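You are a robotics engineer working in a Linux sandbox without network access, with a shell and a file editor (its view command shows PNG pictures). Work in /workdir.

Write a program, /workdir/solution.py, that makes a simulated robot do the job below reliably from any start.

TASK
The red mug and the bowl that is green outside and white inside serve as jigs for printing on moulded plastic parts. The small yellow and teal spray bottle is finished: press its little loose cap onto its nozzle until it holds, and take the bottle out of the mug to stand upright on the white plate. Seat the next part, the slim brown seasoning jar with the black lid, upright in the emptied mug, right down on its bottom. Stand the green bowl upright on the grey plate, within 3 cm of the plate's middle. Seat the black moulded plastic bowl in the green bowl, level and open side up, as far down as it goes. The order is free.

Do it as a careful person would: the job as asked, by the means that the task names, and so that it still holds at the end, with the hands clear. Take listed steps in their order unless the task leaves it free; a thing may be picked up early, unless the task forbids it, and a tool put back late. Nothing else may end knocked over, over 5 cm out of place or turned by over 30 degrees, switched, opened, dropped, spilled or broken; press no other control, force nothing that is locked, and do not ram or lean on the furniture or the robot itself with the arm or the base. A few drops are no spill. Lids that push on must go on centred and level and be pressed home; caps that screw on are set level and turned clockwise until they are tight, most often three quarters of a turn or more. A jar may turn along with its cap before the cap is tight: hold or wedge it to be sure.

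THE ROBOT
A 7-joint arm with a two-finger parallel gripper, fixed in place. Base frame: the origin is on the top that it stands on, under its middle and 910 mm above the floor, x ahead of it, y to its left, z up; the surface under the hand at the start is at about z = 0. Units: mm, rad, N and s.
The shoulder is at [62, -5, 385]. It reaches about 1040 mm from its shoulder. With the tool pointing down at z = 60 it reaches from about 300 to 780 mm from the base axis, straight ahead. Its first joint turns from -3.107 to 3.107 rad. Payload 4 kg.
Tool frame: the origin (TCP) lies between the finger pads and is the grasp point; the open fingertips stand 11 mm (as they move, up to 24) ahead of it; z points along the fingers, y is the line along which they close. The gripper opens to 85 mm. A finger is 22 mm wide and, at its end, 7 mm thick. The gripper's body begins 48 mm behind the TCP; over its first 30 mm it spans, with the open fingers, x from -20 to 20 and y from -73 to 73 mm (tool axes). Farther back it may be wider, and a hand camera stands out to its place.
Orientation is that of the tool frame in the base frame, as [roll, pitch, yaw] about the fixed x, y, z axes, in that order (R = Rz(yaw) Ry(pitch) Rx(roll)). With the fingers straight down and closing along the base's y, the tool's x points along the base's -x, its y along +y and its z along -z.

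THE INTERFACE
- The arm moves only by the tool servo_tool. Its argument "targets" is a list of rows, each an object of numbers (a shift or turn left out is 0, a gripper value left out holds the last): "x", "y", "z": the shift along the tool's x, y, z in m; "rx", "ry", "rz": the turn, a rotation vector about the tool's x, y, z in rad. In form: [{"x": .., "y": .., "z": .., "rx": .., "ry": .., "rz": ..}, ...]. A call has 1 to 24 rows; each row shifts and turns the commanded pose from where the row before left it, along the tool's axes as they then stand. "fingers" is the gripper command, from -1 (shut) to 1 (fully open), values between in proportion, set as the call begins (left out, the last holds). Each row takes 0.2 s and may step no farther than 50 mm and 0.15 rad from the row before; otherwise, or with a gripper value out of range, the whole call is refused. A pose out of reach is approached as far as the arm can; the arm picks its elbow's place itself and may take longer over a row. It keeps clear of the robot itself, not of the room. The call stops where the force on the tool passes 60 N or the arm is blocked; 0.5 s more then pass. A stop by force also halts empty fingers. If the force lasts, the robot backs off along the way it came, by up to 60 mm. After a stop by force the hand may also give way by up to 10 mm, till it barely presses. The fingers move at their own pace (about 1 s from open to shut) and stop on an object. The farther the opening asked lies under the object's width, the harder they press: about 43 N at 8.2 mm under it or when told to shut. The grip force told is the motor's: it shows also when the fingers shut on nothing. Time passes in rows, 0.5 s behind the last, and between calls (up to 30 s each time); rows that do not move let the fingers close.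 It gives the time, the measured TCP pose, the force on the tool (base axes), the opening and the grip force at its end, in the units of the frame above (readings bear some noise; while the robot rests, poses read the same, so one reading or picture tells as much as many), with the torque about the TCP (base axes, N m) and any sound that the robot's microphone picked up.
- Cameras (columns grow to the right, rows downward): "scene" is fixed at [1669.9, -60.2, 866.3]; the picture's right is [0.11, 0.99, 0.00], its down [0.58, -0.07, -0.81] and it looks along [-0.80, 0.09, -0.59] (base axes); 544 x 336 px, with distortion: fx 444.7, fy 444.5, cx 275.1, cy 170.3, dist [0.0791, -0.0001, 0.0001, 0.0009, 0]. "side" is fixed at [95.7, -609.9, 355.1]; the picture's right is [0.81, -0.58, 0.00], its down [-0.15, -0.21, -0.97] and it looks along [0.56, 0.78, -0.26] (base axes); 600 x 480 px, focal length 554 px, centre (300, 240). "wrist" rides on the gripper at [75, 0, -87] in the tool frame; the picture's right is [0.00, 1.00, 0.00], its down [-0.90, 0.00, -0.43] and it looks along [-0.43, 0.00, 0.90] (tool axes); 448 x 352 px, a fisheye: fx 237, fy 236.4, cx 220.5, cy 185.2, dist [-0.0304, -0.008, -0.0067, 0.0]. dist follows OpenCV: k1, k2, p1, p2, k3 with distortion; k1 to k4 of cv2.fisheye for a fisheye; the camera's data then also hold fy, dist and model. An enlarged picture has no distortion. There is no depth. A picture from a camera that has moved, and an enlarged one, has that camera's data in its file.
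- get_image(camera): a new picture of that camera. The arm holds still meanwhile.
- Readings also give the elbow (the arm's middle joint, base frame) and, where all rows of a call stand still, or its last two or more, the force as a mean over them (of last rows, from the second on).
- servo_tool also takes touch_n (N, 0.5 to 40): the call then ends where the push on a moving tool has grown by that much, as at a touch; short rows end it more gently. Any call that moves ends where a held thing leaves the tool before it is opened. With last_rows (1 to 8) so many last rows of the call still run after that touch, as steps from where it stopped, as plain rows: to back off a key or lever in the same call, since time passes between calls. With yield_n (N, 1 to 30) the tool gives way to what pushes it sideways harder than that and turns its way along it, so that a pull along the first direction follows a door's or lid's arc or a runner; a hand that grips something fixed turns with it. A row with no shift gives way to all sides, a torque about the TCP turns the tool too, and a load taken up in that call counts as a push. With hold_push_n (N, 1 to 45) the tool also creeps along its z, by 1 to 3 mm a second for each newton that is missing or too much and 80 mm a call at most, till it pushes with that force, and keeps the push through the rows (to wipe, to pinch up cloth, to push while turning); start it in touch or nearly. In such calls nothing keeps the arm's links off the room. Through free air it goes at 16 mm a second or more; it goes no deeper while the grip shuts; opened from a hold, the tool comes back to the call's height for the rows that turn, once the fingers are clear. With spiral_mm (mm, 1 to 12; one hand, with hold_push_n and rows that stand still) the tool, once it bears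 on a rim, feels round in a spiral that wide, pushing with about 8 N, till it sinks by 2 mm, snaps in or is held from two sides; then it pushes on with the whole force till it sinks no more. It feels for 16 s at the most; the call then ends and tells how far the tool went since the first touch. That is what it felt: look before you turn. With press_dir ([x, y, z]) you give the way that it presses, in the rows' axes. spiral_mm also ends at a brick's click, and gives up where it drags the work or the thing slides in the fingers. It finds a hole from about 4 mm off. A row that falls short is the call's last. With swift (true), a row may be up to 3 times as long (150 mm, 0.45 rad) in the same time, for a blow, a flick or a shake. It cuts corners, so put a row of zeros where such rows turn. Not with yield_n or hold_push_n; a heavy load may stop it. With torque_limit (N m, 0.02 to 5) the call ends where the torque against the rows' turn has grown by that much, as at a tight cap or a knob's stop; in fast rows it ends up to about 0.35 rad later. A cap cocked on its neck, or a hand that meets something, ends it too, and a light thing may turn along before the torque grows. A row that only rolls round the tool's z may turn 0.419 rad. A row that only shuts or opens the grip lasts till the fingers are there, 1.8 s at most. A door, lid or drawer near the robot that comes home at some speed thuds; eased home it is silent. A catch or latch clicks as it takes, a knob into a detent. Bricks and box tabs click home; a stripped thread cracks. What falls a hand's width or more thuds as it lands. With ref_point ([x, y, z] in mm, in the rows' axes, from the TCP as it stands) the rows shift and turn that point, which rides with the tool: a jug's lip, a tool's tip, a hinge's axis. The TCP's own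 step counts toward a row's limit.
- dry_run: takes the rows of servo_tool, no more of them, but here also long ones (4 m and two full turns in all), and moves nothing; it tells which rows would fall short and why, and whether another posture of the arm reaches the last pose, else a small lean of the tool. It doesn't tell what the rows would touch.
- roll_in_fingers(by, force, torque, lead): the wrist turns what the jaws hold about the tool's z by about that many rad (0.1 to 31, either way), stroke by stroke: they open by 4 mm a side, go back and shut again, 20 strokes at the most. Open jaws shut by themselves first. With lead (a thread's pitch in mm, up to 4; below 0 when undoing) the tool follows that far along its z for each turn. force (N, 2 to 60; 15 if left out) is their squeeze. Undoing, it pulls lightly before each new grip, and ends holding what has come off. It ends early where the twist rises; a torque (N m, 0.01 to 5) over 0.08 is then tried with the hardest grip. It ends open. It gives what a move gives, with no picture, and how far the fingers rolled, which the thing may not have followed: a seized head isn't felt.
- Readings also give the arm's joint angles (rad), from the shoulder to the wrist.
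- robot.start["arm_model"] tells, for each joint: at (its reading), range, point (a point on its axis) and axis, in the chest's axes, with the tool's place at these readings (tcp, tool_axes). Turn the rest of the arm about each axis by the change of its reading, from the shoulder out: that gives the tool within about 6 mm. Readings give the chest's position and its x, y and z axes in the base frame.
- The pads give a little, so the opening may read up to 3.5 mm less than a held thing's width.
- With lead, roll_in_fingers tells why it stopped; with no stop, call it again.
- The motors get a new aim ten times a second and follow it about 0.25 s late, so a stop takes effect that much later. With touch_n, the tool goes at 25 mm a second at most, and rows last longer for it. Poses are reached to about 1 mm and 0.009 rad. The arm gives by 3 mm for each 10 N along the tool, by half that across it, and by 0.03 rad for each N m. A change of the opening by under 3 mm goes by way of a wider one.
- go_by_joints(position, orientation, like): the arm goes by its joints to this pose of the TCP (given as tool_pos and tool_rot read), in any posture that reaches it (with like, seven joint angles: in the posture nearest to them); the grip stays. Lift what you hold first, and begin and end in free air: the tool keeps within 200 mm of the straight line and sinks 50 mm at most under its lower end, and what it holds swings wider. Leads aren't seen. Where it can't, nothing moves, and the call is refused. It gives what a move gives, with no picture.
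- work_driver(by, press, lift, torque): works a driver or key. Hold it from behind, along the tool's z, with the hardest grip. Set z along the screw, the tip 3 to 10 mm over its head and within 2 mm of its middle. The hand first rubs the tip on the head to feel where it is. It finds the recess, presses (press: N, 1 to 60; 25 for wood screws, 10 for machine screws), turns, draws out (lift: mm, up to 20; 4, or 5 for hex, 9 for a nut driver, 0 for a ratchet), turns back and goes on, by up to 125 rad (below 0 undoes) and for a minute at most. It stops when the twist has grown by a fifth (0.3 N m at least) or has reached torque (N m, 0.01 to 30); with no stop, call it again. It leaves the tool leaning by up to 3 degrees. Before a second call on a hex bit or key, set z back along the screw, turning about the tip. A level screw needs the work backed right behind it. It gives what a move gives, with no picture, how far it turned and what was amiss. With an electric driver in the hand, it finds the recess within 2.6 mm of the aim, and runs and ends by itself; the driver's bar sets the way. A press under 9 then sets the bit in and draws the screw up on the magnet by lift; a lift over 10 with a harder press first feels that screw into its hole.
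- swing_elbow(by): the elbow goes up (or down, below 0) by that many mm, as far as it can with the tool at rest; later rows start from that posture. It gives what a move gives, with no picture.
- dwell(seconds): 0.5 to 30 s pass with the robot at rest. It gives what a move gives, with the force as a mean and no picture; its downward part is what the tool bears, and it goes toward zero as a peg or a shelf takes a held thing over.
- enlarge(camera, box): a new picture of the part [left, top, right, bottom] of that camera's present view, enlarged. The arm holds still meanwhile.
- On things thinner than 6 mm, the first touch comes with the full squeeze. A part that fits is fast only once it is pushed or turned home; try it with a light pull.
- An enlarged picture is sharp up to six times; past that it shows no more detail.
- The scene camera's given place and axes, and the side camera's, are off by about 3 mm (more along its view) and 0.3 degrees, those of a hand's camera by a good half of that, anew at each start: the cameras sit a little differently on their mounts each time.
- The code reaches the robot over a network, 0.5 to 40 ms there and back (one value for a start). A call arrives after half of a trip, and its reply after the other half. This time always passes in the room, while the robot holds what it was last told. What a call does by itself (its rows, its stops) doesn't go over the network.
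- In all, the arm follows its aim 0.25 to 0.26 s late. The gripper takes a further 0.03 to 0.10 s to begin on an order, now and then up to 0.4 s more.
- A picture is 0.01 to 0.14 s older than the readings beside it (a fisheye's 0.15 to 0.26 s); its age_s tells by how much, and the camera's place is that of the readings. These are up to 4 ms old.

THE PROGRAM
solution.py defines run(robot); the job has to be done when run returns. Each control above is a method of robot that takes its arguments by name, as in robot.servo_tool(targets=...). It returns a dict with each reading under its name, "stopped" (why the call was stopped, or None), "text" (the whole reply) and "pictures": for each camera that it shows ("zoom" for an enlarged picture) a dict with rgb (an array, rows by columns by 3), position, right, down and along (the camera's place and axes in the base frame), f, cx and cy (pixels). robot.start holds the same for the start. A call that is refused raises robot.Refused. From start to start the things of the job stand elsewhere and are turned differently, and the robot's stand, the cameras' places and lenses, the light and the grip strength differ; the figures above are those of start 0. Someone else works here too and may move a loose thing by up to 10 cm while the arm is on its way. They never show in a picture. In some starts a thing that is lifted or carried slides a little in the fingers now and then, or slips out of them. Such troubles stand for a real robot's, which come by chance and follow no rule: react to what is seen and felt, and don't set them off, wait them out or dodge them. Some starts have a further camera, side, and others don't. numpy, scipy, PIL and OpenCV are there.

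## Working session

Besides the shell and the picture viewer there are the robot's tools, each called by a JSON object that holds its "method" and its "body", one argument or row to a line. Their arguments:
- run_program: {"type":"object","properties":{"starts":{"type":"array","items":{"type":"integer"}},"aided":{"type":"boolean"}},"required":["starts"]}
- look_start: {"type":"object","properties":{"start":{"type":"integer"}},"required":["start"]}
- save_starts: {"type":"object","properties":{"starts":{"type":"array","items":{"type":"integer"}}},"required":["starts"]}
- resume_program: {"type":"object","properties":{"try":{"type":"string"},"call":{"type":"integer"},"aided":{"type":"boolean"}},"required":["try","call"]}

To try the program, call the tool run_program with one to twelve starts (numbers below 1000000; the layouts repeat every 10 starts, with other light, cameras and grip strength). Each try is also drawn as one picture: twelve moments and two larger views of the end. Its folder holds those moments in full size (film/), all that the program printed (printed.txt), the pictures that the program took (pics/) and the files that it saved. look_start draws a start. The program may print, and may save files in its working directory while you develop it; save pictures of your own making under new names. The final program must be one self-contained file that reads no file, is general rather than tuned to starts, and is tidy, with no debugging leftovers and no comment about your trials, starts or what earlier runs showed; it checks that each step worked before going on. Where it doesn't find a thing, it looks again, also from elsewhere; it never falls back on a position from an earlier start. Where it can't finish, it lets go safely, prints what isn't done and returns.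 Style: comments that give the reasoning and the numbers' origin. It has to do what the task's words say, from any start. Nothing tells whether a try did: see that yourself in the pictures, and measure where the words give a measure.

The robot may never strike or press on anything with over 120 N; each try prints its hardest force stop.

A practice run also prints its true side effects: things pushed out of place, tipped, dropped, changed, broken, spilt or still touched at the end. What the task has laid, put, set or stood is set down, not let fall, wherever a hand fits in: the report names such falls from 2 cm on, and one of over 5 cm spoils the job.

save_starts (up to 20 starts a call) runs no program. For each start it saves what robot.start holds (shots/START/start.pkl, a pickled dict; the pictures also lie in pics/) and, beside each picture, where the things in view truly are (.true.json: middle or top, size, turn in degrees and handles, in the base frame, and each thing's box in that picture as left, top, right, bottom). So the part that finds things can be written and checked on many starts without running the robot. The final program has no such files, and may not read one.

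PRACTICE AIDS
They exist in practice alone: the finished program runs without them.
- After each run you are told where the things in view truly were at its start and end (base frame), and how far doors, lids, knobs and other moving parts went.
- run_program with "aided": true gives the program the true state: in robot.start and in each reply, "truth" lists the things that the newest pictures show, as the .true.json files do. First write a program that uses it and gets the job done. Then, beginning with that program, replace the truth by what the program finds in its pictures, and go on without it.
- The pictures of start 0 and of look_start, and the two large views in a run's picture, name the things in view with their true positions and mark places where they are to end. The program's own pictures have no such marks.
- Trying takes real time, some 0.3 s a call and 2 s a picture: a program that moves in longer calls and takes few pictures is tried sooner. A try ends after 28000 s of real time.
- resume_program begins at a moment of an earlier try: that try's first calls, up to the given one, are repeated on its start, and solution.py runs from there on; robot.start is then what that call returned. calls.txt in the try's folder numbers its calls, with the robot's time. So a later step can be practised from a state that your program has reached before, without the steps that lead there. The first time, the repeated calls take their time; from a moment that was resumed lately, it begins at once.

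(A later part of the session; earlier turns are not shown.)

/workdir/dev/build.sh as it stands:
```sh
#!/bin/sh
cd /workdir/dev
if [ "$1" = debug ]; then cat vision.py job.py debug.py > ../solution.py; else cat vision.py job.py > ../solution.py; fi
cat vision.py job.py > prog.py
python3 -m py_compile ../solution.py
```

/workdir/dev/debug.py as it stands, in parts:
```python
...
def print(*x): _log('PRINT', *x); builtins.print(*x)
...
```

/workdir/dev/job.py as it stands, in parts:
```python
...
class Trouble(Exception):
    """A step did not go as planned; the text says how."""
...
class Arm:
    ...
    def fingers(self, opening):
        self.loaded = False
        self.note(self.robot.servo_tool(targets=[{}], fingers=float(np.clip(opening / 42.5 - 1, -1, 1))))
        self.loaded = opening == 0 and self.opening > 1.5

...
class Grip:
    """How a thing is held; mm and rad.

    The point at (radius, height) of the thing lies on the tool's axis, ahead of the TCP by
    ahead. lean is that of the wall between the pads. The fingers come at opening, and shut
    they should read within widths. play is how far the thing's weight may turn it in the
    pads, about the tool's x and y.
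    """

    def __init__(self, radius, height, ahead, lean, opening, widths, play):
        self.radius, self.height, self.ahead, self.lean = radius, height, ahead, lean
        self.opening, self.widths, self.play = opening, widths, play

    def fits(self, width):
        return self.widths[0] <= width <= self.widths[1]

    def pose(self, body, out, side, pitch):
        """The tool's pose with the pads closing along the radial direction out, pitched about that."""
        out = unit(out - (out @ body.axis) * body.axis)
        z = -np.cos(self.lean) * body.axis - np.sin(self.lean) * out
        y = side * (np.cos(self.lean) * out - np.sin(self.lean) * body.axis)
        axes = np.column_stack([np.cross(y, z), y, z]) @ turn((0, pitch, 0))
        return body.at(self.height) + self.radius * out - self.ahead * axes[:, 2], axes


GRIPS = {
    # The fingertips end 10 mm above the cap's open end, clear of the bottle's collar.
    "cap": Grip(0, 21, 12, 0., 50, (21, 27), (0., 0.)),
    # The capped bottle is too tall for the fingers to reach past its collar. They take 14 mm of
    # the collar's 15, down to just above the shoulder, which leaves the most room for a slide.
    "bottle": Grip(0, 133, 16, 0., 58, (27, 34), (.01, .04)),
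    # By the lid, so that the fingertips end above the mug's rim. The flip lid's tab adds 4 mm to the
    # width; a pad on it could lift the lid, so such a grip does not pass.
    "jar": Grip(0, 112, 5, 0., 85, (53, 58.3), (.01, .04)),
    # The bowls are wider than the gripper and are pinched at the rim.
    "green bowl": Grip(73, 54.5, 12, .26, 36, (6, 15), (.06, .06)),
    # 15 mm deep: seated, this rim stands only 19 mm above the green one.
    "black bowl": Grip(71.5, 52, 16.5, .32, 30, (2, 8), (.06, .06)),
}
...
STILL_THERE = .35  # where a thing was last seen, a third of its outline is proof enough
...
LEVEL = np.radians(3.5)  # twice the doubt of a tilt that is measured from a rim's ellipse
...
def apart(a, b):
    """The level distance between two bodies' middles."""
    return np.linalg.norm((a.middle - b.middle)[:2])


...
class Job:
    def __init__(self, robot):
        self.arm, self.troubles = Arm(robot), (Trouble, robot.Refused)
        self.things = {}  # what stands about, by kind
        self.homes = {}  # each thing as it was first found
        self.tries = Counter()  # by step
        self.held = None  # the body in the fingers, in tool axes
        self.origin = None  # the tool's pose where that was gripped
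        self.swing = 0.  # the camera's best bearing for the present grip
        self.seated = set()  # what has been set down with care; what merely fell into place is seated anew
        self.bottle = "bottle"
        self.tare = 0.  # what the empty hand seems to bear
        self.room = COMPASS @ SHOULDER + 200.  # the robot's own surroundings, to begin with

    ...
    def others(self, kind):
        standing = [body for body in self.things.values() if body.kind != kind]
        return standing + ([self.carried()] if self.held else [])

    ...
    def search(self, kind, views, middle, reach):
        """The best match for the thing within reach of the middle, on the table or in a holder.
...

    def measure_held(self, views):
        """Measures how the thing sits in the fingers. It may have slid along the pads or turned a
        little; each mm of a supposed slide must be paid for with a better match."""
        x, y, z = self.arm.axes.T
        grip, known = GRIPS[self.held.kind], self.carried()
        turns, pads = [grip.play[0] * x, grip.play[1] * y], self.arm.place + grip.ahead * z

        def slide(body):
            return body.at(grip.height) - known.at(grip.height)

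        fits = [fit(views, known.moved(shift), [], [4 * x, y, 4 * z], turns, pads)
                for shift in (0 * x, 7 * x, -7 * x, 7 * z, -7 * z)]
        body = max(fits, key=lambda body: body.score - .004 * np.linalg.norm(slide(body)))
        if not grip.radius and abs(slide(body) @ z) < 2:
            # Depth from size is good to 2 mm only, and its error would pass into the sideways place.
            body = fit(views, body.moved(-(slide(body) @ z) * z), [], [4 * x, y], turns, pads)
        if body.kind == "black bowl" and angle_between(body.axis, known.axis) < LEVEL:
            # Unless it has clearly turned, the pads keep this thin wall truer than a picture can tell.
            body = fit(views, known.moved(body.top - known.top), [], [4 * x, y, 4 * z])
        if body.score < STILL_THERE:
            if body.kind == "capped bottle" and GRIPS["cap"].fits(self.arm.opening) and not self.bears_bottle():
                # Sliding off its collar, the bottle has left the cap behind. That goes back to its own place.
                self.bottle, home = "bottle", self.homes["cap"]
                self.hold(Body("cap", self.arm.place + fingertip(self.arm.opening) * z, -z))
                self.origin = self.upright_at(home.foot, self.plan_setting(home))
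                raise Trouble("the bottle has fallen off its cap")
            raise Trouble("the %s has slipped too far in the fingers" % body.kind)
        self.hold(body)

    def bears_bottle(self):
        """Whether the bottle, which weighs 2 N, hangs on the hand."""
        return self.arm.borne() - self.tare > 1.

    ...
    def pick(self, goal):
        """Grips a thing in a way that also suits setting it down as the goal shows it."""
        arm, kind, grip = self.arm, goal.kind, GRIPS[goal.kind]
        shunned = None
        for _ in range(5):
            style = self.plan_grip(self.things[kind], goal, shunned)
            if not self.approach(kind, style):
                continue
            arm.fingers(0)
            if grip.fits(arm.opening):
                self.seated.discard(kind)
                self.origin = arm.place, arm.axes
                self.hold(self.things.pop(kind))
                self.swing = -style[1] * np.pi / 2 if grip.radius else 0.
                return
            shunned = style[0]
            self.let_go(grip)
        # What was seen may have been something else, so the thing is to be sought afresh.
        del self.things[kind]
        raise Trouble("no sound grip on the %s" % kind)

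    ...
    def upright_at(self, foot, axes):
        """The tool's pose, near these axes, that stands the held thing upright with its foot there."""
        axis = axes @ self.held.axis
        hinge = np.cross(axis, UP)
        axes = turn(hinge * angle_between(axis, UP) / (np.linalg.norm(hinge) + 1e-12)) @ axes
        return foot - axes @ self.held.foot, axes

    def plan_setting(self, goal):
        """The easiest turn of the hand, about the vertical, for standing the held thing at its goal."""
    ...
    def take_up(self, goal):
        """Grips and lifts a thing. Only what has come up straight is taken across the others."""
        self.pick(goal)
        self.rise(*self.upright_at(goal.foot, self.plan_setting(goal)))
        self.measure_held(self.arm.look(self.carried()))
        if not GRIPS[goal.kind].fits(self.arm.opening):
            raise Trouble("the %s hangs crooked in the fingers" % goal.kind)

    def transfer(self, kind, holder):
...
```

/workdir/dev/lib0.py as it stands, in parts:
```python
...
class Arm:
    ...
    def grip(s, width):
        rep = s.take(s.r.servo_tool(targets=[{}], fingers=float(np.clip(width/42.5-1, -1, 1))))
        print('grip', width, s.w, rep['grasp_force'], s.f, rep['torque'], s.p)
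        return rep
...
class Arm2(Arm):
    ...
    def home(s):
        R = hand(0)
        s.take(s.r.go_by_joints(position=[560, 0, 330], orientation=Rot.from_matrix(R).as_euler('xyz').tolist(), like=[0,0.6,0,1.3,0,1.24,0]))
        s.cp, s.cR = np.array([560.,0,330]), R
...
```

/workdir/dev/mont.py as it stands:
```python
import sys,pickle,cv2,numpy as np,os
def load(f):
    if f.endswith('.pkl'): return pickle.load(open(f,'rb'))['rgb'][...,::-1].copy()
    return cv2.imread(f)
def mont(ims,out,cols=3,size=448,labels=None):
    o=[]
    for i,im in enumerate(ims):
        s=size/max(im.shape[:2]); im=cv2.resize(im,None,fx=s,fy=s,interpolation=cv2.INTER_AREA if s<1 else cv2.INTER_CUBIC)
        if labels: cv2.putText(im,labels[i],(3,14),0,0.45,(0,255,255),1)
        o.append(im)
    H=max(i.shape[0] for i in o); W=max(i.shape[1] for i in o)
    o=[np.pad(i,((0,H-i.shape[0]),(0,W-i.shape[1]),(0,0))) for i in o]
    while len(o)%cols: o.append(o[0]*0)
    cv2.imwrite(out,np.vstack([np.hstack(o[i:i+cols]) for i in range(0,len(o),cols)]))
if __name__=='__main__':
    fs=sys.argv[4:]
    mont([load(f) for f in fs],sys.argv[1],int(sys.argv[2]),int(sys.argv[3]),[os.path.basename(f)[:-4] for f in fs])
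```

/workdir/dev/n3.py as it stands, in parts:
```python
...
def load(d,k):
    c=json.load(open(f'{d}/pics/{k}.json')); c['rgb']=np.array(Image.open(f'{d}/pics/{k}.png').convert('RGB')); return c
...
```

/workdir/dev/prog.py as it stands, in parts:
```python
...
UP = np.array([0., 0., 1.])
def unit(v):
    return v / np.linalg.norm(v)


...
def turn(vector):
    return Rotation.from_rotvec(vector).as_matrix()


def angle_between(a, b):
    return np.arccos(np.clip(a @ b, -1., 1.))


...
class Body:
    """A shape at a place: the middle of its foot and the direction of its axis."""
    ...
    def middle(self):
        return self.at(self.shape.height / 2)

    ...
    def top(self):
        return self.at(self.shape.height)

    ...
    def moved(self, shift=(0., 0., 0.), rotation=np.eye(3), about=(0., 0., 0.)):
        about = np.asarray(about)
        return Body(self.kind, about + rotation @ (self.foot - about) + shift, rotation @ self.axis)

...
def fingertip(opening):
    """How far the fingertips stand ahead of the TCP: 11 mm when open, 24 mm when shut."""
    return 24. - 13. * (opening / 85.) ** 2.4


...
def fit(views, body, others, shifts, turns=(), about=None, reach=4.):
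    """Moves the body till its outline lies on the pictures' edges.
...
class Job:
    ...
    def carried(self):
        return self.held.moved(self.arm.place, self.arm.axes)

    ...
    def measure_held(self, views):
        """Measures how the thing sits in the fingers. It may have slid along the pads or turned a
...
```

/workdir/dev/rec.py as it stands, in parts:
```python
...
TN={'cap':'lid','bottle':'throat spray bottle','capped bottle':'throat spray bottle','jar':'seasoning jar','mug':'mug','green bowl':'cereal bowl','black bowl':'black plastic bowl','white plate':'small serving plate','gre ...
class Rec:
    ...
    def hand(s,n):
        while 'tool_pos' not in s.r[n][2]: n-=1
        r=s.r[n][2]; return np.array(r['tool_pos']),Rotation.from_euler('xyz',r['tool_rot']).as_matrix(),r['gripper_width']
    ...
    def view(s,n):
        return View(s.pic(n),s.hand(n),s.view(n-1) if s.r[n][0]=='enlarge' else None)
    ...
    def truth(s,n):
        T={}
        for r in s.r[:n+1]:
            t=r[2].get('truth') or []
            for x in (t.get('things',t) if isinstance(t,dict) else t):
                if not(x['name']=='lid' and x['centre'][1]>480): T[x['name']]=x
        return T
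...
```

View /workdir/dev/sheet.png

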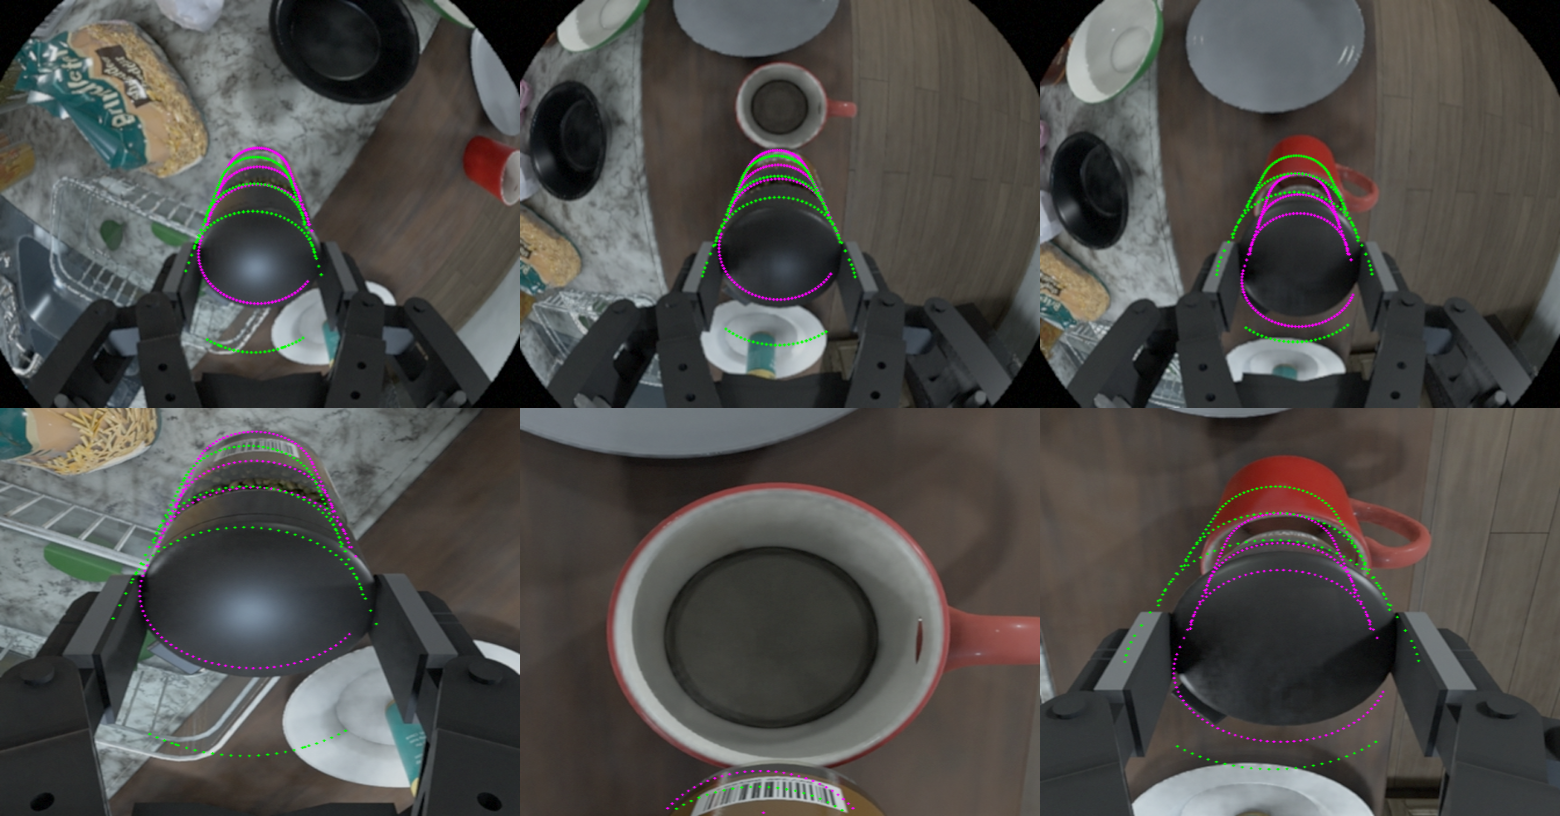

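```bash
cd /workdir && python3 - <<'E'
import glob,re,collections
picks=collections.Counter(); outs=collections.defaultdict(list)
for f in sorted(glob.glob('runs/*/log.txt')):
    if f[5:8]<'019' or f[5:8] in('034','038','039','046'): continue
    k=None
    for l in open(f):
        m=re.search(r' pick <([a-z ]+) \[',l)
        if m: k=m.group(1); picks[k]+=1
        if 'PRINT' in l and ('left the fingers' in l or 'slipped too far' in l or 'crooked' in l): outs[k].append(f[5:17]+':'+l.split()[0]+':'+l.split()[-3])
print(picks)
for k,v in outs.items(): print(k,len(v),v if 'bowl' not in k else '')
E
grep -l "Trouble" runs/0[34]*/printed.txt | while read f; do [ -f $(dirname $f)/log.txt ] || { echo $f; grep -h "Trouble\|Not done" $f; }; done
```

```text
Counter({'black bowl': 182, 'green bowl': 69, 'capped bottle': 44, 'jar': 42, 'cap': 38})
runs/036_start220/printed.txt
Trouble: no sound grip on the black bowl
runs/036_start225/printed.txt
Trouble: the thing left the fingers
runs/036_start227/printed.txt
Trouble: the thing left the fingers
runs/047_start250/printed.txt
Trouble: the thing left the fingers
runs/047_start252/printed.txt
Trouble: the capped bottle has slipped too far in the fingers
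Not done: seating the capped bottle in or on the white plate.
Not done: seating the jar in or on the mug.
Not done: seating the green bowl in or on the grey plate.
Not done: seating the black bowl in or on the green bowl.Traceback (most recent call last):
  File "<stdin>", line 11, in <module>
TypeError: argument of type 'NoneType' is not iterable
```

```bash
cd /workdir/dev && cat > s2.py <<'E'
# collect carry episodes: (run, kind, grip call, [(calls of pictures)])
import glob,re,pickle
eps=[]
for f in sorted(glob.glob('/workdir/runs/*/log.txt')):
    d=f[:-8]; name=d.split('/')[-1]
    if name[:3]<'021' or not glob.glob(d+'/rec.pkl'): continue
    k=None; ep=None
    for l in open(f):
        m=re.search(r' pick <([a-z ]+) \[',l)
        if m: k=m.group(1)
        if "{'fingers': -1.0}" in l: ep=dict(run=name,kind=k,grip=int(l.split()[0]),looks=[]); eps.append(ep)
        if ' measure_held ' in l and ep: ep['looks'].append(int(l.split()[0]))
eps=[e for e in eps if e['looks']]
import collections
print(collections.Counter(e['kind'] for e in eps), sum(len(e['looks']) for e in eps))
pickle.dump(eps,open('s2.pkl','wb'))
E
python3 s2.py; python3 - <<'E'
import sys; sys.path.insert(0,'/workdir/dev')
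from rec import *
R=Rec('050_start116'); print(R.truth(167)[TN['jar']]); print(R.truth(176)[TN['jar']]); print(R.truth(131)[TN['bottle']])
E
```

```text
Counter({'black bowl': 223, None: 183, 'green bowl': 97, 'cap': 70, 'capped bottle': 66, 'jar': 66}) 2025
{'name': 'seasoning jar', 'centre': [541.0, 266.0, 156.0], 'size': [58.0, 57.0, 126.0], 'yaw': -105.0, 'tilt': 1, 'foot_top_z': [92.0, 220.0]}
{'name': 'seasoning jar', 'centre': [709.0, -19.0, 146.0], 'size': [58.0, 57.0, 126.0], 'yaw': -134.0, 'tilt': 12, 'foot_top_z': [76.0, 217.0]}
{'name': 'throat spray bottle', 'centre': [729.0, -19.0, 196.0], 'size': [48.0, 48.0, 152.0], 'yaw': 0.0, 'tilt': 0, 'foot_top_z': [120.0, 272.0]}
```

```bash
cd /workdir && grep -h " pick " runs/021_start100/log.txt runs/028_start208/log.txt | head -4 | cut -c1-120; python3 - <<'E'
import glob,re,collections
picks=collections.Counter(); outs=collections.defaultdict(list)
for f in sorted(glob.glob('runs/*/log.txt')):
    if f[5:8]<'019' or f[5:8] in('034','038','039','046'): continue
    k=None
    for l in open(f):
        m=re.search(r" pick [<']([a-z ]+?)(?: \[|')",l)
        if m: k=m.group(1)
        if "{'fingers': -1.0}" in l: picks[k]+=1
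        if 'PRINT' in l and ('left the fingers' in l or 'slipped too far' in l or 'crooked' in l): outs[k].append(f[5:17]+':'+l.split()[0]+':'+l.split()[-4])
print(picks)
for k,v in outs.items(): print(k,len(v),v if 'bowl' not in str(k) else '')
E
```

```text
  8   pick 'cap' 'bottle'
 52   pick 'cap' 'bottle'
 76   pick 'capped bottle' 'white plate'
111   pick 'capped bottle' 'white plate'
Counter({'black bowl': 250, 'jar': 158, 'green bowl': 133, 'cap': 103, 'capped bottle': 83, 'bottle': 28})
bottle 2 ['019_start64/:487:thing', '019_start74/:476:thing']
capped bottle 9 ['021_start100:158:thing', '021_start100:185:far', '022_start116:96:thing', '031_start122:64:thing', '031_start127:58:thing', '035_start163:57:thing', '050_start116:67:thing', '050_start116:103:thing', '050_start252:63:thing']
green bowl 23 
black bowl 10 
jar 2 ['050_start116:196:far', '050_start116:198:thing']
```

```bash
cd /workdir/dev && cat > s2.py <<'E'
# collect carry episodes
import glob,re,pickle,collections
eps=[]
for f in sorted(glob.glob('/workdir/runs/*/log.txt')):
    d=f[:-8]; name=d.split('/')[-1]
    if name[:3]<'028' or not glob.glob(d+'/rec.pkl'): continue
    k=None; ep=None; mount=[0,0,0]
    for l in open(f):
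        m=re.search(r" pick [<']([a-z ]+?)(?: \[|')",l)
        if m: k=m.group(1)
        m=re.search(r"mount \[([^\]]*)\]",l)
        if m: mount=[float(x) for x in m.group(1).split()]
        if "{'fingers': -1.0}" in l: ep=dict(run=name,kind=k,grip=int(l.split()[0]),looks=[]); eps.append(ep)
        if ' measure_held ' in l and ep: ep['looks'].append(int(l.split()[0])); ep['mount']=mount
eps=[e for e in eps if e['looks']]
print(collections.Counter(e['kind'] for e in eps), sum(len(e['looks']) for e in eps))
pickle.dump(eps,open('s2.pkl','wb'))
E
python3 s2.py
cat > s3.py <<'E'
# chain evaluation of measure_held:  s3.py OUT KINDS [run filter]
from rec import *
import prog, types, time
from multiprocessing import Pool
cv2.setNumThreads(1)
def one(e):
    R=Rec('/workdir/runs/'+e['run']); k=e['kind']
    J=Job.__new__(Job); J.arm=types.SimpleNamespace(); J.things={}; J.bears_bottle=lambda:True
    def at(n): J.arm.place,J.arm.axes,J.arm.opening=R.hand(n)
    at(e['grip']); t=R.truth(e['grip']).get(TN[k])
    if not t or t['tilt']>3: return []
    half=t['size'][2]/2; J.hold(Body(k,np.array(t['centre'])-half*UP)); J.gripped=J.held; nominal=J.held.at(half); out=[]
    for n in e['looks']:
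        at(n)
        p=n
        while R.r[p][0] not in('get_image','enlarge'): p-=1
        views=[R.view(p-1),R.view(p)] if R.r[p][0]=='enlarge' else [R.view(p)]
        for v in views: v.eye=v.eye+J.arm.axes@np.array(e['mount'],float)
        tt=R.truth(n)[TN[k]]; true=(np.array(tt['centre'])-J.arm.place)@J.arm.axes
        sc=[0]; h=J.hold
        def hold(b): sc[0]=b.score; Job.hold(J,b)
        J.hold=hold; t0=time.time()
        try: J.measure_held(views); res='ok'
        except Trouble as x: res='TROUBLE'
        out.append(dict(run=e['run'],kind=k,n=n,res=res,score=sc[0],slid=true-nominal,err=J.held.at(half)-true,tilt=np.degrees(J.carried().tilt),ttilt=tt['tilt'],w=J.arm.opening,t=time.time()-t0))
        del J.hold
        if res!='ok': break
    return out
if __name__=='__main__':
    eps=[e for e in pickle.load(open('s2.pkl','rb')) if any(k in e['kind'] for k in sys.argv[2].split(',')) and (len(sys.argv)<4 or sys.argv[3] in e['run'])]
    with Pool(2) as P: res=sum(P.map(one,eps,1),[])
    pickle.dump(res,open('/tmp/%s.pkl'%sys.argv[1],'wb'))
    for k in sorted({r['kind'] for r in res}):
        a=[r for r in res if r['kind']==k and r['res']=='ok']; E=np.abs([r['err'] for r in a])
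        print(k,len(a),'troubles',sum(r['kind']==k and r['res']!='ok' for r in res),'mean',E.mean(0),'p95',np.percentile(E,95,0),'max',E.max(0),'score p5/50 %.2f %.2f'%tuple(np.percentile([r['score'] for r in a],[5,50])),'t %.1f'%np.mean([r['t'] for r in a]))
    for r in res:
        if r['res']!='ok' or np.linalg.norm(r['err'])>6.5: print(r['run'],r['kind'],r['n'],r['res'],'sc %.2f'%r['score'],'slid',r['slid'],'err',r['err'],'tilt %.0f/%d'%(r['tilt'],r['ttilt']))
E
sh build.sh debug; time OMP_NUM_THREADS=1 python3 s3.py base jar,bottle
```

```text
Counter({'black bowl': 255, 'green bowl': 106, 'cap': 70, 'capped bottle': 66, 'jar': 66}) 1618
capped bottle 132 troubles 0 mean [1.3 0.5 0.5] p95 [2.9 1.2 0.9] max [4.2 1.4 9.2] score p5/50 0.79 0.84 t 0.4
jar 202 troubles 1 mean [1.8 0.6 1.1] p95 [4.1 1.4 0.9] max [20.6  2.2 37.3] score p5/50 0.67 0.75 t 0.4
039_start172 capped bottle 66 ok sc 0.82 slid [-0.2  0.3 -0.4] err [ 3.2 -0.6 -8. ] tilt 1/0
050_start116 capped bottle 131 ok sc 0.74 slid [ 0.1  0.  -0.3] err [ 4.2 -0.7 -9.2] tilt 1/0
050_start116 jar 167 ok sc 0.53 slid [ 0.2  1.3 28.7] err [  0.3  -1.  -37.3] tilt 3/1
050_start116 jar 171 ok sc 0.48 slid [ 0.6  0.5 29.1] err [  6.    0.7 -29.4] tilt 1/4
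050_start116 jar 176 ok sc 0.44 slid [-18.6   1.1  26. ] err [ 20.6  -0.9 -24.2] tilt 4/12
050_start116 jar 187 ok sc 0.57 slid [-12.8   0.3  26.9] err [  7.   -0.8 -25.4] tilt 2/3
050_start116 jar 192 ok sc 0.62 slid [-12.3   1.   26.9] err [  7.8  -1.  -30.1] tilt 0/1
050_start116 jar 196 TROUBLE sc 0.00 slid [15.2 27.7 37.4] err [-19.6 -27.8 -40.6] tilt 0/33
real	1m24.166s
user	2m44.337s
sys	0m1.269s
```

```bash
cd /workdir/dev && cp job.py job_v11.py && python3 - <<'E'
s=open('job.py').read()
old=s[s.index('        fits = [fit(views, known.moved(shift), [], [4 * x, y, 4 * z], turns, pads)\n'):s.index('        body = max(fits, key=lambda body: body.score - .004')]
new='''        # It may have come down till its top is at the fingertips. Only the cap is ever pressed up.
        room = fingertip(self.arm.opening) - self.held.top[2]
        depths = np.arange(-7 * (known.kind == "cap"), max(room, 8), 7)
        fits = [fit(views, known.moved(shift), [], [4 * x, y, 4 * z], turns, pads)
                for shift in (7 * x, -7 * x, *np.outer(depths, z))]
'''
s=s.replace(old,new); open('job.py','w').write(s)
E
sh build.sh debug; time OMP_NUM_THREADS=1 python3 s3.py v1 jar,bottle
```

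```text
capped bottle 132 troubles 0 mean [1.2 0.5 0.4] p95 [2.7 1.2 0.8] max [3.5 1.4 1.9] score p5/50 0.79 0.84 t 0.7
jar 202 troubles 1 mean [1.7 0.6 0.3] p95 [3.9 1.4 0.8] max [15.   2.8  2.3] score p5/50 0.67 0.75 t 0.6
050_start116 jar 176 ok sc 0.57 slid [-18.6   1.1  26. ] err [15.   1.   0.1] tilt 5/12
050_start116 jar 187 ok sc 0.38 slid [-12.8   0.3  26.9] err [10.3  2.8 -0.9] tilt 9/3
050_start116 jar 192 ok sc 0.60 slid [-12.3   1.   26.9] err [ 7.8  2.5 -1.1] tilt 7/1
050_start116 jar 196 TROUBLE sc 0.00 slid [15.2 27.7 37.4] err [-19.6 -24.3 -11.7] tilt 6/33
real	2m1.231s
user	3m56.680s
sys	0m1.866s
```

```bash
cd /workdir/dev && mkdir -p /tmp/devA && cp rec.py mont.py s3.py s2.pkl /tmp/devA/ && cat vision.py job_v11.py > /tmp/devA/prog.py && python3 - <<'E'
s=open('s3.py').read().replace("if any(k in e['kind'] for k in sys.argv[2].split(','))","if any(e['kind'].endswith(k) for k in sys.argv[2].split(','))")
open('s3.py','w').write(s); open('/tmp/devA/s3.py','w').write(s)
E
mkdir -p /tmp/devB && cp rec.py mont.py s3.py s2.pkl prog.py /tmp/devB/
(cd /tmp/devA && OMP_NUM_THREADS=1 python3 s3.py baseb cap,bowl > /tmp/baseb.txt 2>&1; cd /tmp/devB && OMP_NUM_THREADS=1 python3 s3.py v1b cap,bowl > /tmp/v1b.txt 2>&1); head -3 /tmp/baseb.txt /tmp/v1b.txt; wc -l /tmp/baseb.txt /tmp/v1b.txt
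```

```text
==> /tmp/baseb.txt <==
black bowl 750 troubles 0 mean [1.5 1.5 2.5] p95 [3.7 3.2 5.6] max [ 6.4  6.3 10.6] score p5/50 0.80 0.92 t 0.2
cap 82 troubles 0 mean [1.2 0.4 0.4] p95 [2.4 0.8 1. ] max [3.1 1.  2.9] score p5/50 0.72 0.84 t 0.4
green bowl 301 troubles 1 mean [1.2 0.7 1.3] p95 [3.1 1.7 3.9] max [ 4.5  7.6 16. ] score p5/50 0.89 0.94 t 0.2

==> /tmp/v1b.txt <==
black bowl 750 troubles 0 mean [1.5 1.5 2.5] p95 [3.6 3.2 5.5] max [ 5.4  6.7 10.6] score p5/50 0.80 0.92 t 0.2
cap 82 troubles 0 mean [1.2 0.4 0.4] p95 [2.4 0.8 1. ] max [3.1 1.  2.9] score p5/50 0.72 0.84 t 0.4
green bowl 301 troubles 1 mean [1.3 0.7 1.3] p95 [3.  2.  3.8] max [ 4.5  9.  16.2] score p5/50 0.87 0.94 t 0.2
  42 /tmp/baseb.txt
  42 /tmp/v1b.txt
  84 total
```

```bash
cd /workdir/dev && python3 - <<'E'
import pickle,numpy as np
np.set_printoptions(precision=1,suppress=True)
A={(r['run'],r['n']):r for r in pickle.load(open('/tmp/baseb.pkl','rb'))}; B={(r['run'],r['n']):r for r in pickle.load(open('/tmp/v1b.pkl','rb'))}
for k,a in A.items():
    b=B.get(k)
    if b and (abs(np.linalg.norm(a['err'])-np.linalg.norm(b['err']))>2 or np.linalg.norm(b['err'])>9 or b['res']!='ok'): print(k,a['kind'],'slid',a['slid'],'A',a['err'],'%.2f t%.0f'%(a['score'],a['tilt']),'B',b['err'],'%.2f t%.0f'%(b['score'],b['tilt']),'ttilt',a['ttilt'],b['res'])
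E
```

```text
('028_start216', 73) green bowl slid [-1.2 -2.2  6.8] A [ 2.7  0.4 -6.4] 0.94 t2 B [ 2.6  2.3 -1.7] 0.84 t2 ttilt 2 ok
('028_start216', 202) black bowl slid [-1.2 -1.4  4.1] A [ 1.8  2.5 -2.7] 0.95 t3 B [3.5 3.7 5.4] 0.95 t2 ttilt 2 ok
('028_start216', 206) black bowl slid [-0.5 -1.1  4.4] A [ 1.3  2.2 -2.7] 0.96 t0 B [3.  3.5 5.9] 0.94 t4 ttilt 1 ok
('030_start205', 173) black bowl slid [ 0.6  1.3 -1.1] A [-0.7 -0.6 -5.6] 0.94 t2 B [-1.7 -0.3 -0.6] 0.92 t2 ttilt 2 ok
('030_start207', 75) black bowl slid [-0.5 -0.7  0.7] A [-1.8  3.4  2.5] 0.90 t1 B [-2.7  4.5  9.2] 0.85 t1 ttilt 1 ok
('031_start120', 137) green bowl slid [-1.  -4.7 12.1] A [ 0.3  4.2 -9.6] 0.52 t1 B [ 0.3  4.2 -9.6] 0.52 t1 ttilt 4 ok
('031_start121', 267) green bowl slid [  1.1 -55.8  43.9] A [ -1.1  55.8 -43.9] 0.00 t0 B [ -1.1  55.8 -43.9] 0.00 t0 ttilt 52 TROUBLE
('032_start136', 147) green bowl slid [-0.3 -2.6  7.3] A [ 1.2 -1.6 -4.6] 0.91 t2 B [ 1.2 -0.5 -1.1] 0.87 t0 ttilt 1 ok
('032_start139', 168) black bowl slid [-0.7 -0.3  0.9] A [-2.1 -0.1 -7.4] 0.85 t4 B [-0.2  1.2  1.6] 0.79 t0 ttilt 1 ok
('033_start142', 29) green bowl slid [-2.8 -6.5 14.5] A [ -3.    6.5 -16. ] 0.56 t10 B [ -2.7   9.  -13.3] 0.54 t9 ttilt 3 ok
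('033_start142', 34) green bowl slid [-2.  -6.  14.2] A [-1.9  3.7  3.3] 0.94 t9 B [ -4.    9.  -16.2] 0.58 t5 ttilt 11 ok
('033_start142', 188) black bowl slid [ 0.7 -2.4  3.3] A [0.3 3.5 9.8] 0.80 t1 B [0.3 3.5 9.8] 0.80 t1 ttilt 0 ok
('035_start161', 163) green bowl slid [-1.  -9.9 18.9] A [-4.5  7.6 -7.3] 0.51 t7 B [-4.5  7.6 -7.3] 0.51 t7 ttilt 6 ok
('035_start163', 254) black bowl slid [ 0.7  0.2 -0.4] A [-1.8  0.   0.9] 0.92 t0 B [-5.4  0.6  3.3] 0.87 t3 ttilt 1 ok
('039_start182', 157) green bowl slid [ 0.1 -6.3 13.9] A [ -0.4   6.9 -16. ] 0.46 t3 B [ -0.4   6.9 -16. ] 0.46 t3 ttilt 5 ok
('050_start119', 169) black bowl slid [-0.3 -1.2  0.7] A [-4.8  0.4 -8. ] 0.88 t5 B [-2.6  2.4  3.7] 0.85 t0 ttilt 1 ok
('050_start163', 221) black bowl slid [-0.  -3.9 16.3] A [ -4.1   2.3 -10.6] 0.59 t4 B [ -4.1   2.3 -10.6] 0.59 t4 ttilt 5 ok
('050_start163', 233) black bowl slid [-0.6  2.6 10. ] A [-2.2 -4.3 -7.5] 0.89 t3 B [-0.2 -6.7  6.2] 0.56 t3 ttilt 7 ok
```

```bash
cd /workdir/dev && python3 - <<'E'
s=open('job.py').read()
a=s.index('        # It may have come down till its top'); b=s.index('        body = max(fits, key=lambda body: body.score - .004')
new='''        # It may have come down till its top is at the fingertips, and a bowl sags as it does. Only
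        # the cap is ever pressed higher than it was gripped.
        gripped = self.gripped.moved(self.arm.place, self.arm.axes)
        guesses = [known.moved(shift * x) for shift in (0, 7, -7)]
        if grip.radius:
            hinge = unit(np.cross(UP, gripped.middle - pads))
            guesses += [gripped.moved(depth * z, turn(sag * hinge), pads) for depth, sag in SAGS]
        else:
            room = fingertip(self.arm.opening) - self.gripped.top[2]
            guesses += [gripped.moved(depth * z) for depth in np.arange(-7 * (known.kind == "cap"), room, 7)]
        fits = [fit(views, guess, [], [4 * x, y, 4 * z], turns, pads) for guess in guesses]
'''
s=s[:a]+new+s[b:]
v=open('vision.py').read()
for d,sags in (('A','((0,0),(6,0),(6,.1),(6,.2))'),('B','((0,0),(5,.04),(7,.12),(7,.2),(12,.1))')):
    open('/tmp/dev%s/prog.py'%d,'w').write(v+s.replace('SAGS',sags))
open('/tmp/job_try.py','w').write(s)
E
cat > s4.py <<'E'
import pickle,numpy as np,sys
np.set_printoptions(precision=1,suppress=True)
A,B=({(r['run'],r['n']):r for r in pickle.load(open('/tmp/%s.pkl'%n,'rb'))} for n in sys.argv[1:3])
for k,a in A.items():
    b=B.get(k)
    if b and (abs(np.linalg.norm(a['err'])-np.linalg.norm(b['err']))>3 or np.linalg.norm(b['err'])>9 or b['res']!='ok'): print(k[0][:3]+k[0][9:],k[1],a['kind'][:5],'slid',a['slid'],'A',a['err'],'%.2f t%.0f'%(a['score'],a['tilt']),'B',b['err'],'%.2f t%.0f'%(b['score'],b['tilt']),'ttilt',a['ttilt'],b['res'])
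E
(cd /tmp/devA && OMP_NUM_THREADS=1 python3 s3.py v2b bowl > /tmp/v2b.txt 2>&1; cd /tmp/devB && OMP_NUM_THREADS=1 python3 s3.py v3b bowl > /tmp/v3b.txt 2>&1); head -2 /tmp/v2b.txt /tmp/v3b.txt; python3 s4.py baseb v2b; echo; python3 s4.py baseb v3b
```

```text
==> /tmp/v2b.txt <==
black bowl 750 troubles 0 mean [1.5 1.5 2.4] p95 [3.6 3.2 5.4] max [4.9 6.3 8.4] score p5/50 0.81 0.92 t 0.3
green bowl 301 troubles 1 mean [1.2 0.6 1.1] p95 [3.  1.7 3.6] max [3.6 3.  4.4] score p5/50 0.89 0.94 t 0.4

==> /tmp/v3b.txt <==
black bowl 750 troubles 0 mean [1.5 1.5 2.4] p95 [3.6 3.2 5.4] max [4.9 6.3 8.4] score p5/50 0.81 0.92 t 0.3
green bowl 301 troubles 1 mean [1.2 0.6 1.1] p95 [2.9 1.6 3.3] max [3.7 3.  4.5] score p5/50 0.89 0.94 t 0.4
028216 73 green slid [-1.2 -2.2  6.8] A [ 2.7  0.4 -6.4] 0.94 t2 B [ 2.6  2.2 -1.9] 0.83 t2 ttilt 2 ok
028216 110 black slid [-0.4  5.9 18.3] A [ 3.4 -5.4 -1.8] 0.55 t2 B [ 1.4  1.8 -2.8] 0.88 t6 ttilt 5 ok
028216 206 black slid [-0.5 -1.1  4.4] A [ 1.3  2.2 -2.7] 0.96 t0 B [3.  3.3 5.5] 0.94 t4 ttilt 1 ok
030205 173 black slid [ 0.6  1.3 -1.1] A [-0.7 -0.6 -5.6] 0.94 t2 B [-1.7 -0.4 -0.7] 0.92 t2 ttilt 2 ok
030207 75 black slid [-0.5 -0.7  0.7] A [-1.8  3.4  2.5] 0.90 t1 B [-3.   4.   8.4] 0.81 t1 ttilt 1 ok
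030212 400 black slid [ 0.1 -0.3  0.3] A [1.2 0.1 7.1] 0.90 t3 B [ 2.3 -0.2  1.5] 0.94 t3 ttilt 3 ok
030214 170 black slid [-0.7  0.3 -0.6] A [-1.8  0.8  6.8] 0.85 t2 B [-0.4  0.5  1.3] 0.95 t2 ttilt 1 ok
030214 363 black slid [-0.3 -1.   6.8] A [-1.8  1.1  7.3] 0.85 t3 B [-0.3  0.9  1.7] 0.95 t3 ttilt 2 ok
031120 137 green slid [-1.  -4.7 12.1] A [ 0.3  4.2 -9.6] 0.52 t1 B [-2.2 -0.5 -1.2] 0.96 t4 ttilt 4 ok
031121 267 green slid [  1.1 -55.8  43.9] A [ -1.1  55.8 -43.9] 0.00 t0 B [ -1.1  55.8 -43.9] 0.00 t0 ttilt 52 TROUBLE
031122 358 black slid [-0.1 -2.  11.6] A [-0.4  3.5  5.8] 0.93 t3 B [-0.3 -1.8 -2. ] 0.94 t2 ttilt 1 ok
031127 264 black slid [-0.3 -4.4 12.3] A [-2.6 -0.8 -0.1] 0.67 t3 B [-0.3 -3.6 -7.3] 0.59 t1 ttilt 2 ok
032136 147 green slid [-0.3 -2.6  7.3] A [ 1.2 -1.6 -4.6] 0.91 t2 B [ 1.2 -0.5 -1.1] 0.87 t0 ttilt 1 ok
032139 168 black slid [-0.7 -0.3  0.9] A [-2.1 -0.1 -7.4] 0.85 t4 B [-0.2  1.2  1.6] 0.79 t0 ttilt 1 ok
033142 29 green slid [-2.8 -6.5 14.5] A [ -3.    6.5 -16. ] 0.56 t10 B [ 0.1  0.6 -0.9] 0.96 t4 ttilt 3 ok
033142 34 green slid [-2.  -6.  14.2] A [-1.9  3.7  3.3] 0.94 t9 B [-0.5 -0.3  0.6] 0.96 t12 ttilt 11 ok
033142 188 black slid [ 0.7 -2.4  3.3] A [0.3 3.5 9.8] 0.80 t1 B [-0.7  2.9  4.3] 0.86 t1 ttilt 0 ok
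033146 60 black slid [ 0.  -1.1  1.1] A [-0.7  0.1  2.9] 0.83 t0 B [ 0.3 -1.6  7.9] 0.90 t4 ttilt 1 ok
033146 65 black slid [-0.  -0.1  1.2] A [-0.9 -0.5  3.5] 0.94 t1 B [ 0.4 -2.4  6.6] 0.94 t4 ttilt 2 ok
035161 163 green slid [-1.  -9.9 18.9] A [-4.5  7.6 -7.3] 0.51 t7 B [-0.  -0.1 -0.3] 0.96 t6 ttilt 6 ok
037220 194 black slid [ 0.1 -0.7  0.6] A [-1.2  0.8  1.7] 0.91 t0 B [-4.1  0.   6.5] 0.80 t0 ttilt 0 ok
038170 214 black slid [-2.5 -1.7 10.1] A [-2.3  0.3  5.5] 0.91 t1 B [-0.5 -1.5  0.6] 0.95 t3 ttilt 1 ok
039182 157 green slid [ 0.1 -6.3 13.9] A [ -0.4   6.9 -16. ] 0.46 t3 B [ 0.9 -0.3 -0.3] 0.96 t5 ttilt 5 ok
050116 617 black slid [-0.2  0.5 -0.1] A [0.3 1.3 4.9] 0.88 t0 B [ 0.2 -0.1 -0.7] 0.90 t0 ttilt 0 ok
050119 169 black slid [-0.3 -1.2  0.7] A [-4.8  0.4 -8. ] 0.88 t5 B [-2.6  2.4  3.7] 0.85 t0 ttilt 1 ok
050163 221 black slid [-0.  -3.9 16.3] A [ -4.1   2.3 -10.6] 0.59 t4 B [-2.4 -0.4 -2.7] 0.89 t5 ttilt 5 ok

028216 73 green slid [-1.2 -2.2  6.8] A [ 2.7  0.4 -6.4] 0.94 t2 B [ 2.5  2.3 -1.8] 0.84 t2 ttilt 2 ok
028216 110 black slid [-0.4  5.9 18.3] A [ 3.4 -5.4 -1.8] 0.55 t2 B [ 1.4  1.8 -2.7] 0.88 t6 ttilt 5 ok
028216 206 black slid [-0.5 -1.1  4.4] A [ 1.3  2.2 -2.7] 0.96 t0 B [3.  3.4 5.5] 0.94 t4 ttilt 1 ok
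030205 173 black slid [ 0.6  1.3 -1.1] A [-0.7 -0.6 -5.6] 0.94 t2 B [-1.7 -0.3 -0.6] 0.92 t2 ttilt 2 ok
030207 75 black slid [-0.5 -0.7  0.7] A [-1.8  3.4  2.5] 0.90 t1 B [-3.   4.   8.4] 0.81 t1 ttilt 1 ok
030212 34 green slid [-0.2  0.3  1.1] A [ 1.8 -1.9 -3.5] 0.93 t1 B [ 0.1 -0.6  0.9] 0.89 t3 ttilt 2 ok
030212 400 black slid [ 0.1 -0.3  0.3] A [1.2 0.1 7.1] 0.90 t3 B [ 2.3 -0.2  1.5] 0.94 t3 ttilt 3 ok
030214 170 black slid [-0.7  0.3 -0.6] A [-1.8  0.8  6.8] 0.85 t2 B [-0.4  0.5  1.3] 0.95 t2 ttilt 1 ok
030214 363 black slid [-0.3 -1.   6.8] A [-1.8  1.1  7.3] 0.85 t3 B [-0.3  1.   1.8] 0.95 t3 ttilt 2 ok
031120 137 green slid [-1.  -4.7 12.1] A [ 0.3  4.2 -9.6] 0.52 t1 B [-2.2 -0.4 -1. ] 0.96 t4 ttilt 4 ok
031121 267 green slid [  1.1 -55.8  43.9] A [ -1.1  55.8 -43.9] 0.00 t0 B [ -1.1  55.8 -43.9] 0.00 t0 ttilt 52 TROUBLE
031127 264 black slid [-0.3 -4.4 12.3] A [-2.6 -0.8 -0.1] 0.67 t3 B [-0.3 -3.5 -7.2] 0.59 t1 ttilt 2 ok
032136 147 green slid [-0.3 -2.6  7.3] A [ 1.2 -1.6 -4.6] 0.91 t2 B [ 1.2 -0.5 -1.1] 0.87 t0 ttilt 1 ok
032139 168 black slid [-0.7 -0.3  0.9] A [-2.1 -0.1 -7.4] 0.85 t4 B [-0.2  1.2  1.7] 0.79 t0 ttilt 1 ok
033142 29 green slid [-2.8 -6.5 14.5] A [ -3.    6.5 -16. ] 0.56 t10 B [ 0.1  0.7 -0.7] 0.96 t4 ttilt 3 ok
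033142 34 green slid [-2.  -6.  14.2] A [-1.9  3.7  3.3] 0.94 t9 B [-0.5 -0.3  0.7] 0.96 t12 ttilt 11 ok
033142 188 black slid [ 0.7 -2.4  3.3] A [0.3 3.5 9.8] 0.80 t1 B [-0.7  2.9  4.3] 0.86 t1 ttilt 0 ok
033146 32 green slid [ 0.4 -1.4  3.6] A [-0.5 -3.4 -3.9] 0.92 t3 B [-0.6 -0.7  1.9] 0.91 t2 ttilt 2 ok
035161 163 green slid [-1.  -9.9 18.9] A [-4.5  7.6 -7.3] 0.51 t7 B [-0.1 -0.  -0.2] 0.96 t6 ttilt 6 ok
038170 214 black slid [-2.5 -1.7 10.1] A [-2.3  0.3  5.5] 0.91 t1 B [-1.1  0.3  0.2] 0.94 t1 ttilt 1 ok
039182 157 green slid [ 0.1 -6.3 13.9] A [ -0.4   6.9 -16. ] 0.46 t3 B [ 0.9 -0.1 -0. ] 0.96 t5 ttilt 5 ok
050114 190 black slid [-1.1 -0.9  5.9] A [ 1.6  0.2 -1.1] 0.88 t1 B [3.3 1.  6.6] 0.85 t4 ttilt 1 ok
050114 195 black slid [-1.  -0.8  5.9] A [ 1.4 -0.  -0.4] 0.91 t1 B [3.1 0.8 8.2] 0.87 t4 ttilt 1 ok
050114 201 black slid [-0.9  0.6  3.8] A [ 0.8 -1.4  2.1] 0.92 t1 B [ 2.8 -1.1  5.2] 0.87 t4 ttilt 3 ok
050116 617 black slid [-0.2  0.5 -0.1] A [0.3 1.3 4.9] 0.88 t0 B [ 0.2 -0.1 -0.7] 0.90 t0 ttilt 0 ok
050119 169 black slid [-0.3 -1.2  0.7] A [-4.8  0.4 -8. ] 0.88 t5 B [-2.6  2.4  3.6] 0.85 t0 ttilt 1 ok
050163 221 black slid [-0.  -3.9 16.3] A [ -4.1   2.3 -10.6] 0.59 t4 B [-3.4 -0.9  0.3] 0.90 t6 ttilt 5 ok
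```

```bash
cd /workdir/dev && python3 - <<'E'
s=open('job.py').read()
a=s.index('    def measure_held(self, views):'); b=s.index('    def bears_bottle(self):')
new='''    def slid_poses(self, pads):
        """Where the held thing may have got to since it was last measured, 7 mm or 0.1 rad apart."""
        x, _, z = self.arm.axes.T
        gripped = self.gripped.moved(self.arm.place, self.arm.axes)
        poses = [self.carried().moved(shift * x) for shift in (0, 7, -7)]
        if GRIPS[gripped.kind].radius:
            # A bowl that slides sags as well; past 0.2 rad it leaves the pads.
            hinge = unit(np.cross(UP, gripped.middle - pads))
            return poses + [gripped] + [gripped.moved(6 * z, turn(sag * hinge), pads) for sag in (0., .1, .2)]
        # The others can come down till their top is at the fingertips. Only the cap is ever pressed up.
        room = fingertip(self.arm.opening) - self.gripped.top[2]
        return poses + [gripped.moved(depth * z) for depth in np.arange(-7 * (gripped.kind == "cap"), room, 7)]

    def measure_held(self, views):
        """Measures how the thing sits in the fingers. It may have slid along the pads or turned a
        little; each mm of a supposed slide must be paid for with a better match."""
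        x, y, z = self.arm.axes.T
        grip, known = GRIPS[self.held.kind], self.carried()
        turns, pads = [grip.play[0] * x, grip.play[1] * y], self.arm.place + grip.ahead * z
        if known.kind == "capped bottle" and GRIPS["cap"].fits(self.arm.opening) and not self.bears_bottle():
            # Sliding off its collar, the bottle has left the cap behind. That goes back to its own place.
            self.bottle, home = "bottle", self.homes["cap"]
            self.hold(Body("cap", self.arm.place + fingertip(self.arm.opening) * z, -z))
            self.origin = self.upright_at(home.foot, self.plan_setting(home))
            raise Trouble("the bottle has fallen off its cap")

        def slide(body):
            return body.at(grip.height) - known.at(grip.height)

        fits = [fit(views, pose, [], [4 * x, y, 4 * z], turns, pads) for pose in self.slid_poses(pads)]
        body = max(fits, key=lambda body: body.score - .004 * np.linalg.norm(slide(body)))
        if not grip.radius and abs(slide(body) @ z) < 2:
            # Depth from size is good to 2 mm only, and its error would pass into the sideways place.
            body = fit(views, body.moved(-(slide(body) @ z) * z), [], [4 * x, y], turns, pads)
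        if body.kind == "black bowl" and angle_between(body.axis, known.axis) < LEVEL:
            # Unless it has clearly turned, the pads keep this thin wall truer than a picture can tell.
            body = fit(views, known.moved(body.top - known.top), [], [4 * x, y, 4 * z])
        if body.score < STILL_THERE:
            raise Trouble("the %s has slipped too far in the fingers" % body.kind)
        self.hold(body)

'''
s=s[:a]+new+s[b:]
s=s.replace('''        self.origin = None  # the tool's pose where that was gripped
''','''        self.gripped = None  # the same, as it sat there at first
        self.origin = None  # the tool's pose where it was gripped
''')
s=s.replace('''                self.origin = arm.place, arm.axes
                self.hold(self.things.pop(kind))
''','''                self.hold(self.things.pop(kind))
                self.gripped, self.origin = self.held, (arm.place, arm.axes)
''')
s=s.replace('''    they should read within widths. play is how far the thing's weight may turn it in the
    pads, about the tool's x and y.
    """

    def __init__(self, radius, height, ahead, lean, opening, widths, play):
        self.radius, self.height, self.ahead, self.lean = radius, height, ahead, lean
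        self.opening, self.widths, self.play = opening, widths, play
''','''    they should read within widths. play is how far the thing's weight may turn it in the
    pads, about the tool's x and y. When its middle has sunk by slack, about half the grip is gone.
    """

    def __init__(self, radius, height, ahead, lean, opening, widths, play, slack):
        self.radius, self.height, self.ahead, self.lean = radius, height, ahead, lean
        self.opening, self.widths, self.play, self.slack = opening, widths, play, slack
''')
s=s.replace('(21, 27), (0., 0.))','(21, 27), (0., 0.), 11)').replace('(27, 34), (.01, .04))','(27, 34), (.01, .04), 7)').replace('(53, 58.3), (.01, .04))','(53, 58.3), (.01, .04), 17)').replace('(6, 15), (.06, .06))','(6, 15), (.06, .06), 12)').replace('(2, 8), (.06, .06))','(2, 8), (.06, .06), 12)')
s=s.replace('''        """Grips and lifts a thing. Only what has come up straight is taken across the others."""
        self.pick(goal)
''','''        """Grips and lifts a thing. Only what has come up straight and well in hand is taken across
        the others."""
        grip = GRIPS[goal.kind]
        self.pick(goal)
''')
s=s.replace('''        if not GRIPS[goal.kind].fits(self.arm.opening):
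            raise Trouble("the %s hangs crooked in the fingers" % goal.kind)
''','''        if not grip.fits(self.arm.opening) or self.held.middle[2] - self.gripped.middle[2] > grip.slack:
            raise Trouble("the %s hangs badly in the fingers" % goal.kind)
''')
open('job.py','w').write(s)
E
diff job_v11.py job.py | head -150 | grep -c . ; sh build.sh debug; cd ..; for f in runs/0{31,32,33,35,37,50}_*/log.txt; do grep -h " transfer '" $f | sed "s/^ *[0-9]* *//" | sort | uniq -c | sort -rn | head -1 | awk -v f=$f '$1>2{print f,$0}'; done
```

```text
86
runs/031_start120/log.txt       3 transfer 'green bowl' 'grey plate'
runs/031_start121/log.txt       3 transfer 'green bowl' 'grey plate'
runs/031_start122/log.txt       4 transfer 'black bowl' 'green bowl'
runs/031_start123/log.txt       4 transfer 'black bowl' 'green bowl'
runs/031_start124/log.txt       3 transfer 'black bowl' 'green bowl'
runs/031_start125/log.txt       3 transfer 'black bowl' 'green bowl'
runs/031_start126/log.txt       5 transfer 'black bowl' 'green bowl'
runs/031_start127/log.txt       3 transfer 'black bowl' 'green bowl'
runs/031_start128/log.txt       3 transfer 'black bowl' 'green bowl'
runs/031_start129/log.txt       5 transfer 'black bowl' 'green bowl'
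runs/032_start132/log.txt       3 transfer 'black bowl' 'green bowl'
runs/032_start133/log.txt       3 transfer 'black bowl' 'green bowl'
runs/033_start140/log.txt       3 transfer 'black bowl' 'green bowl'
runs/033_start141/log.txt       3 transfer 'black bowl' 'green bowl'
runs/033_start142/log.txt       4 transfer 'black bowl' 'green bowl'
runs/033_start143/log.txt       3 transfer 'black bowl' 'green bowl'
runs/033_start144/log.txt       3 transfer 'black bowl' 'green bowl'
runs/033_start145/log.txt       3 transfer 'black bowl' 'green bowl'
runs/033_start146/log.txt       3 transfer 'black bowl' 'green bowl'
runs/033_start149/log.txt       3 transfer 'black bowl' 'green bowl'
runs/050_start116/log.txt       5 transfer 'jar' 'mug'
```

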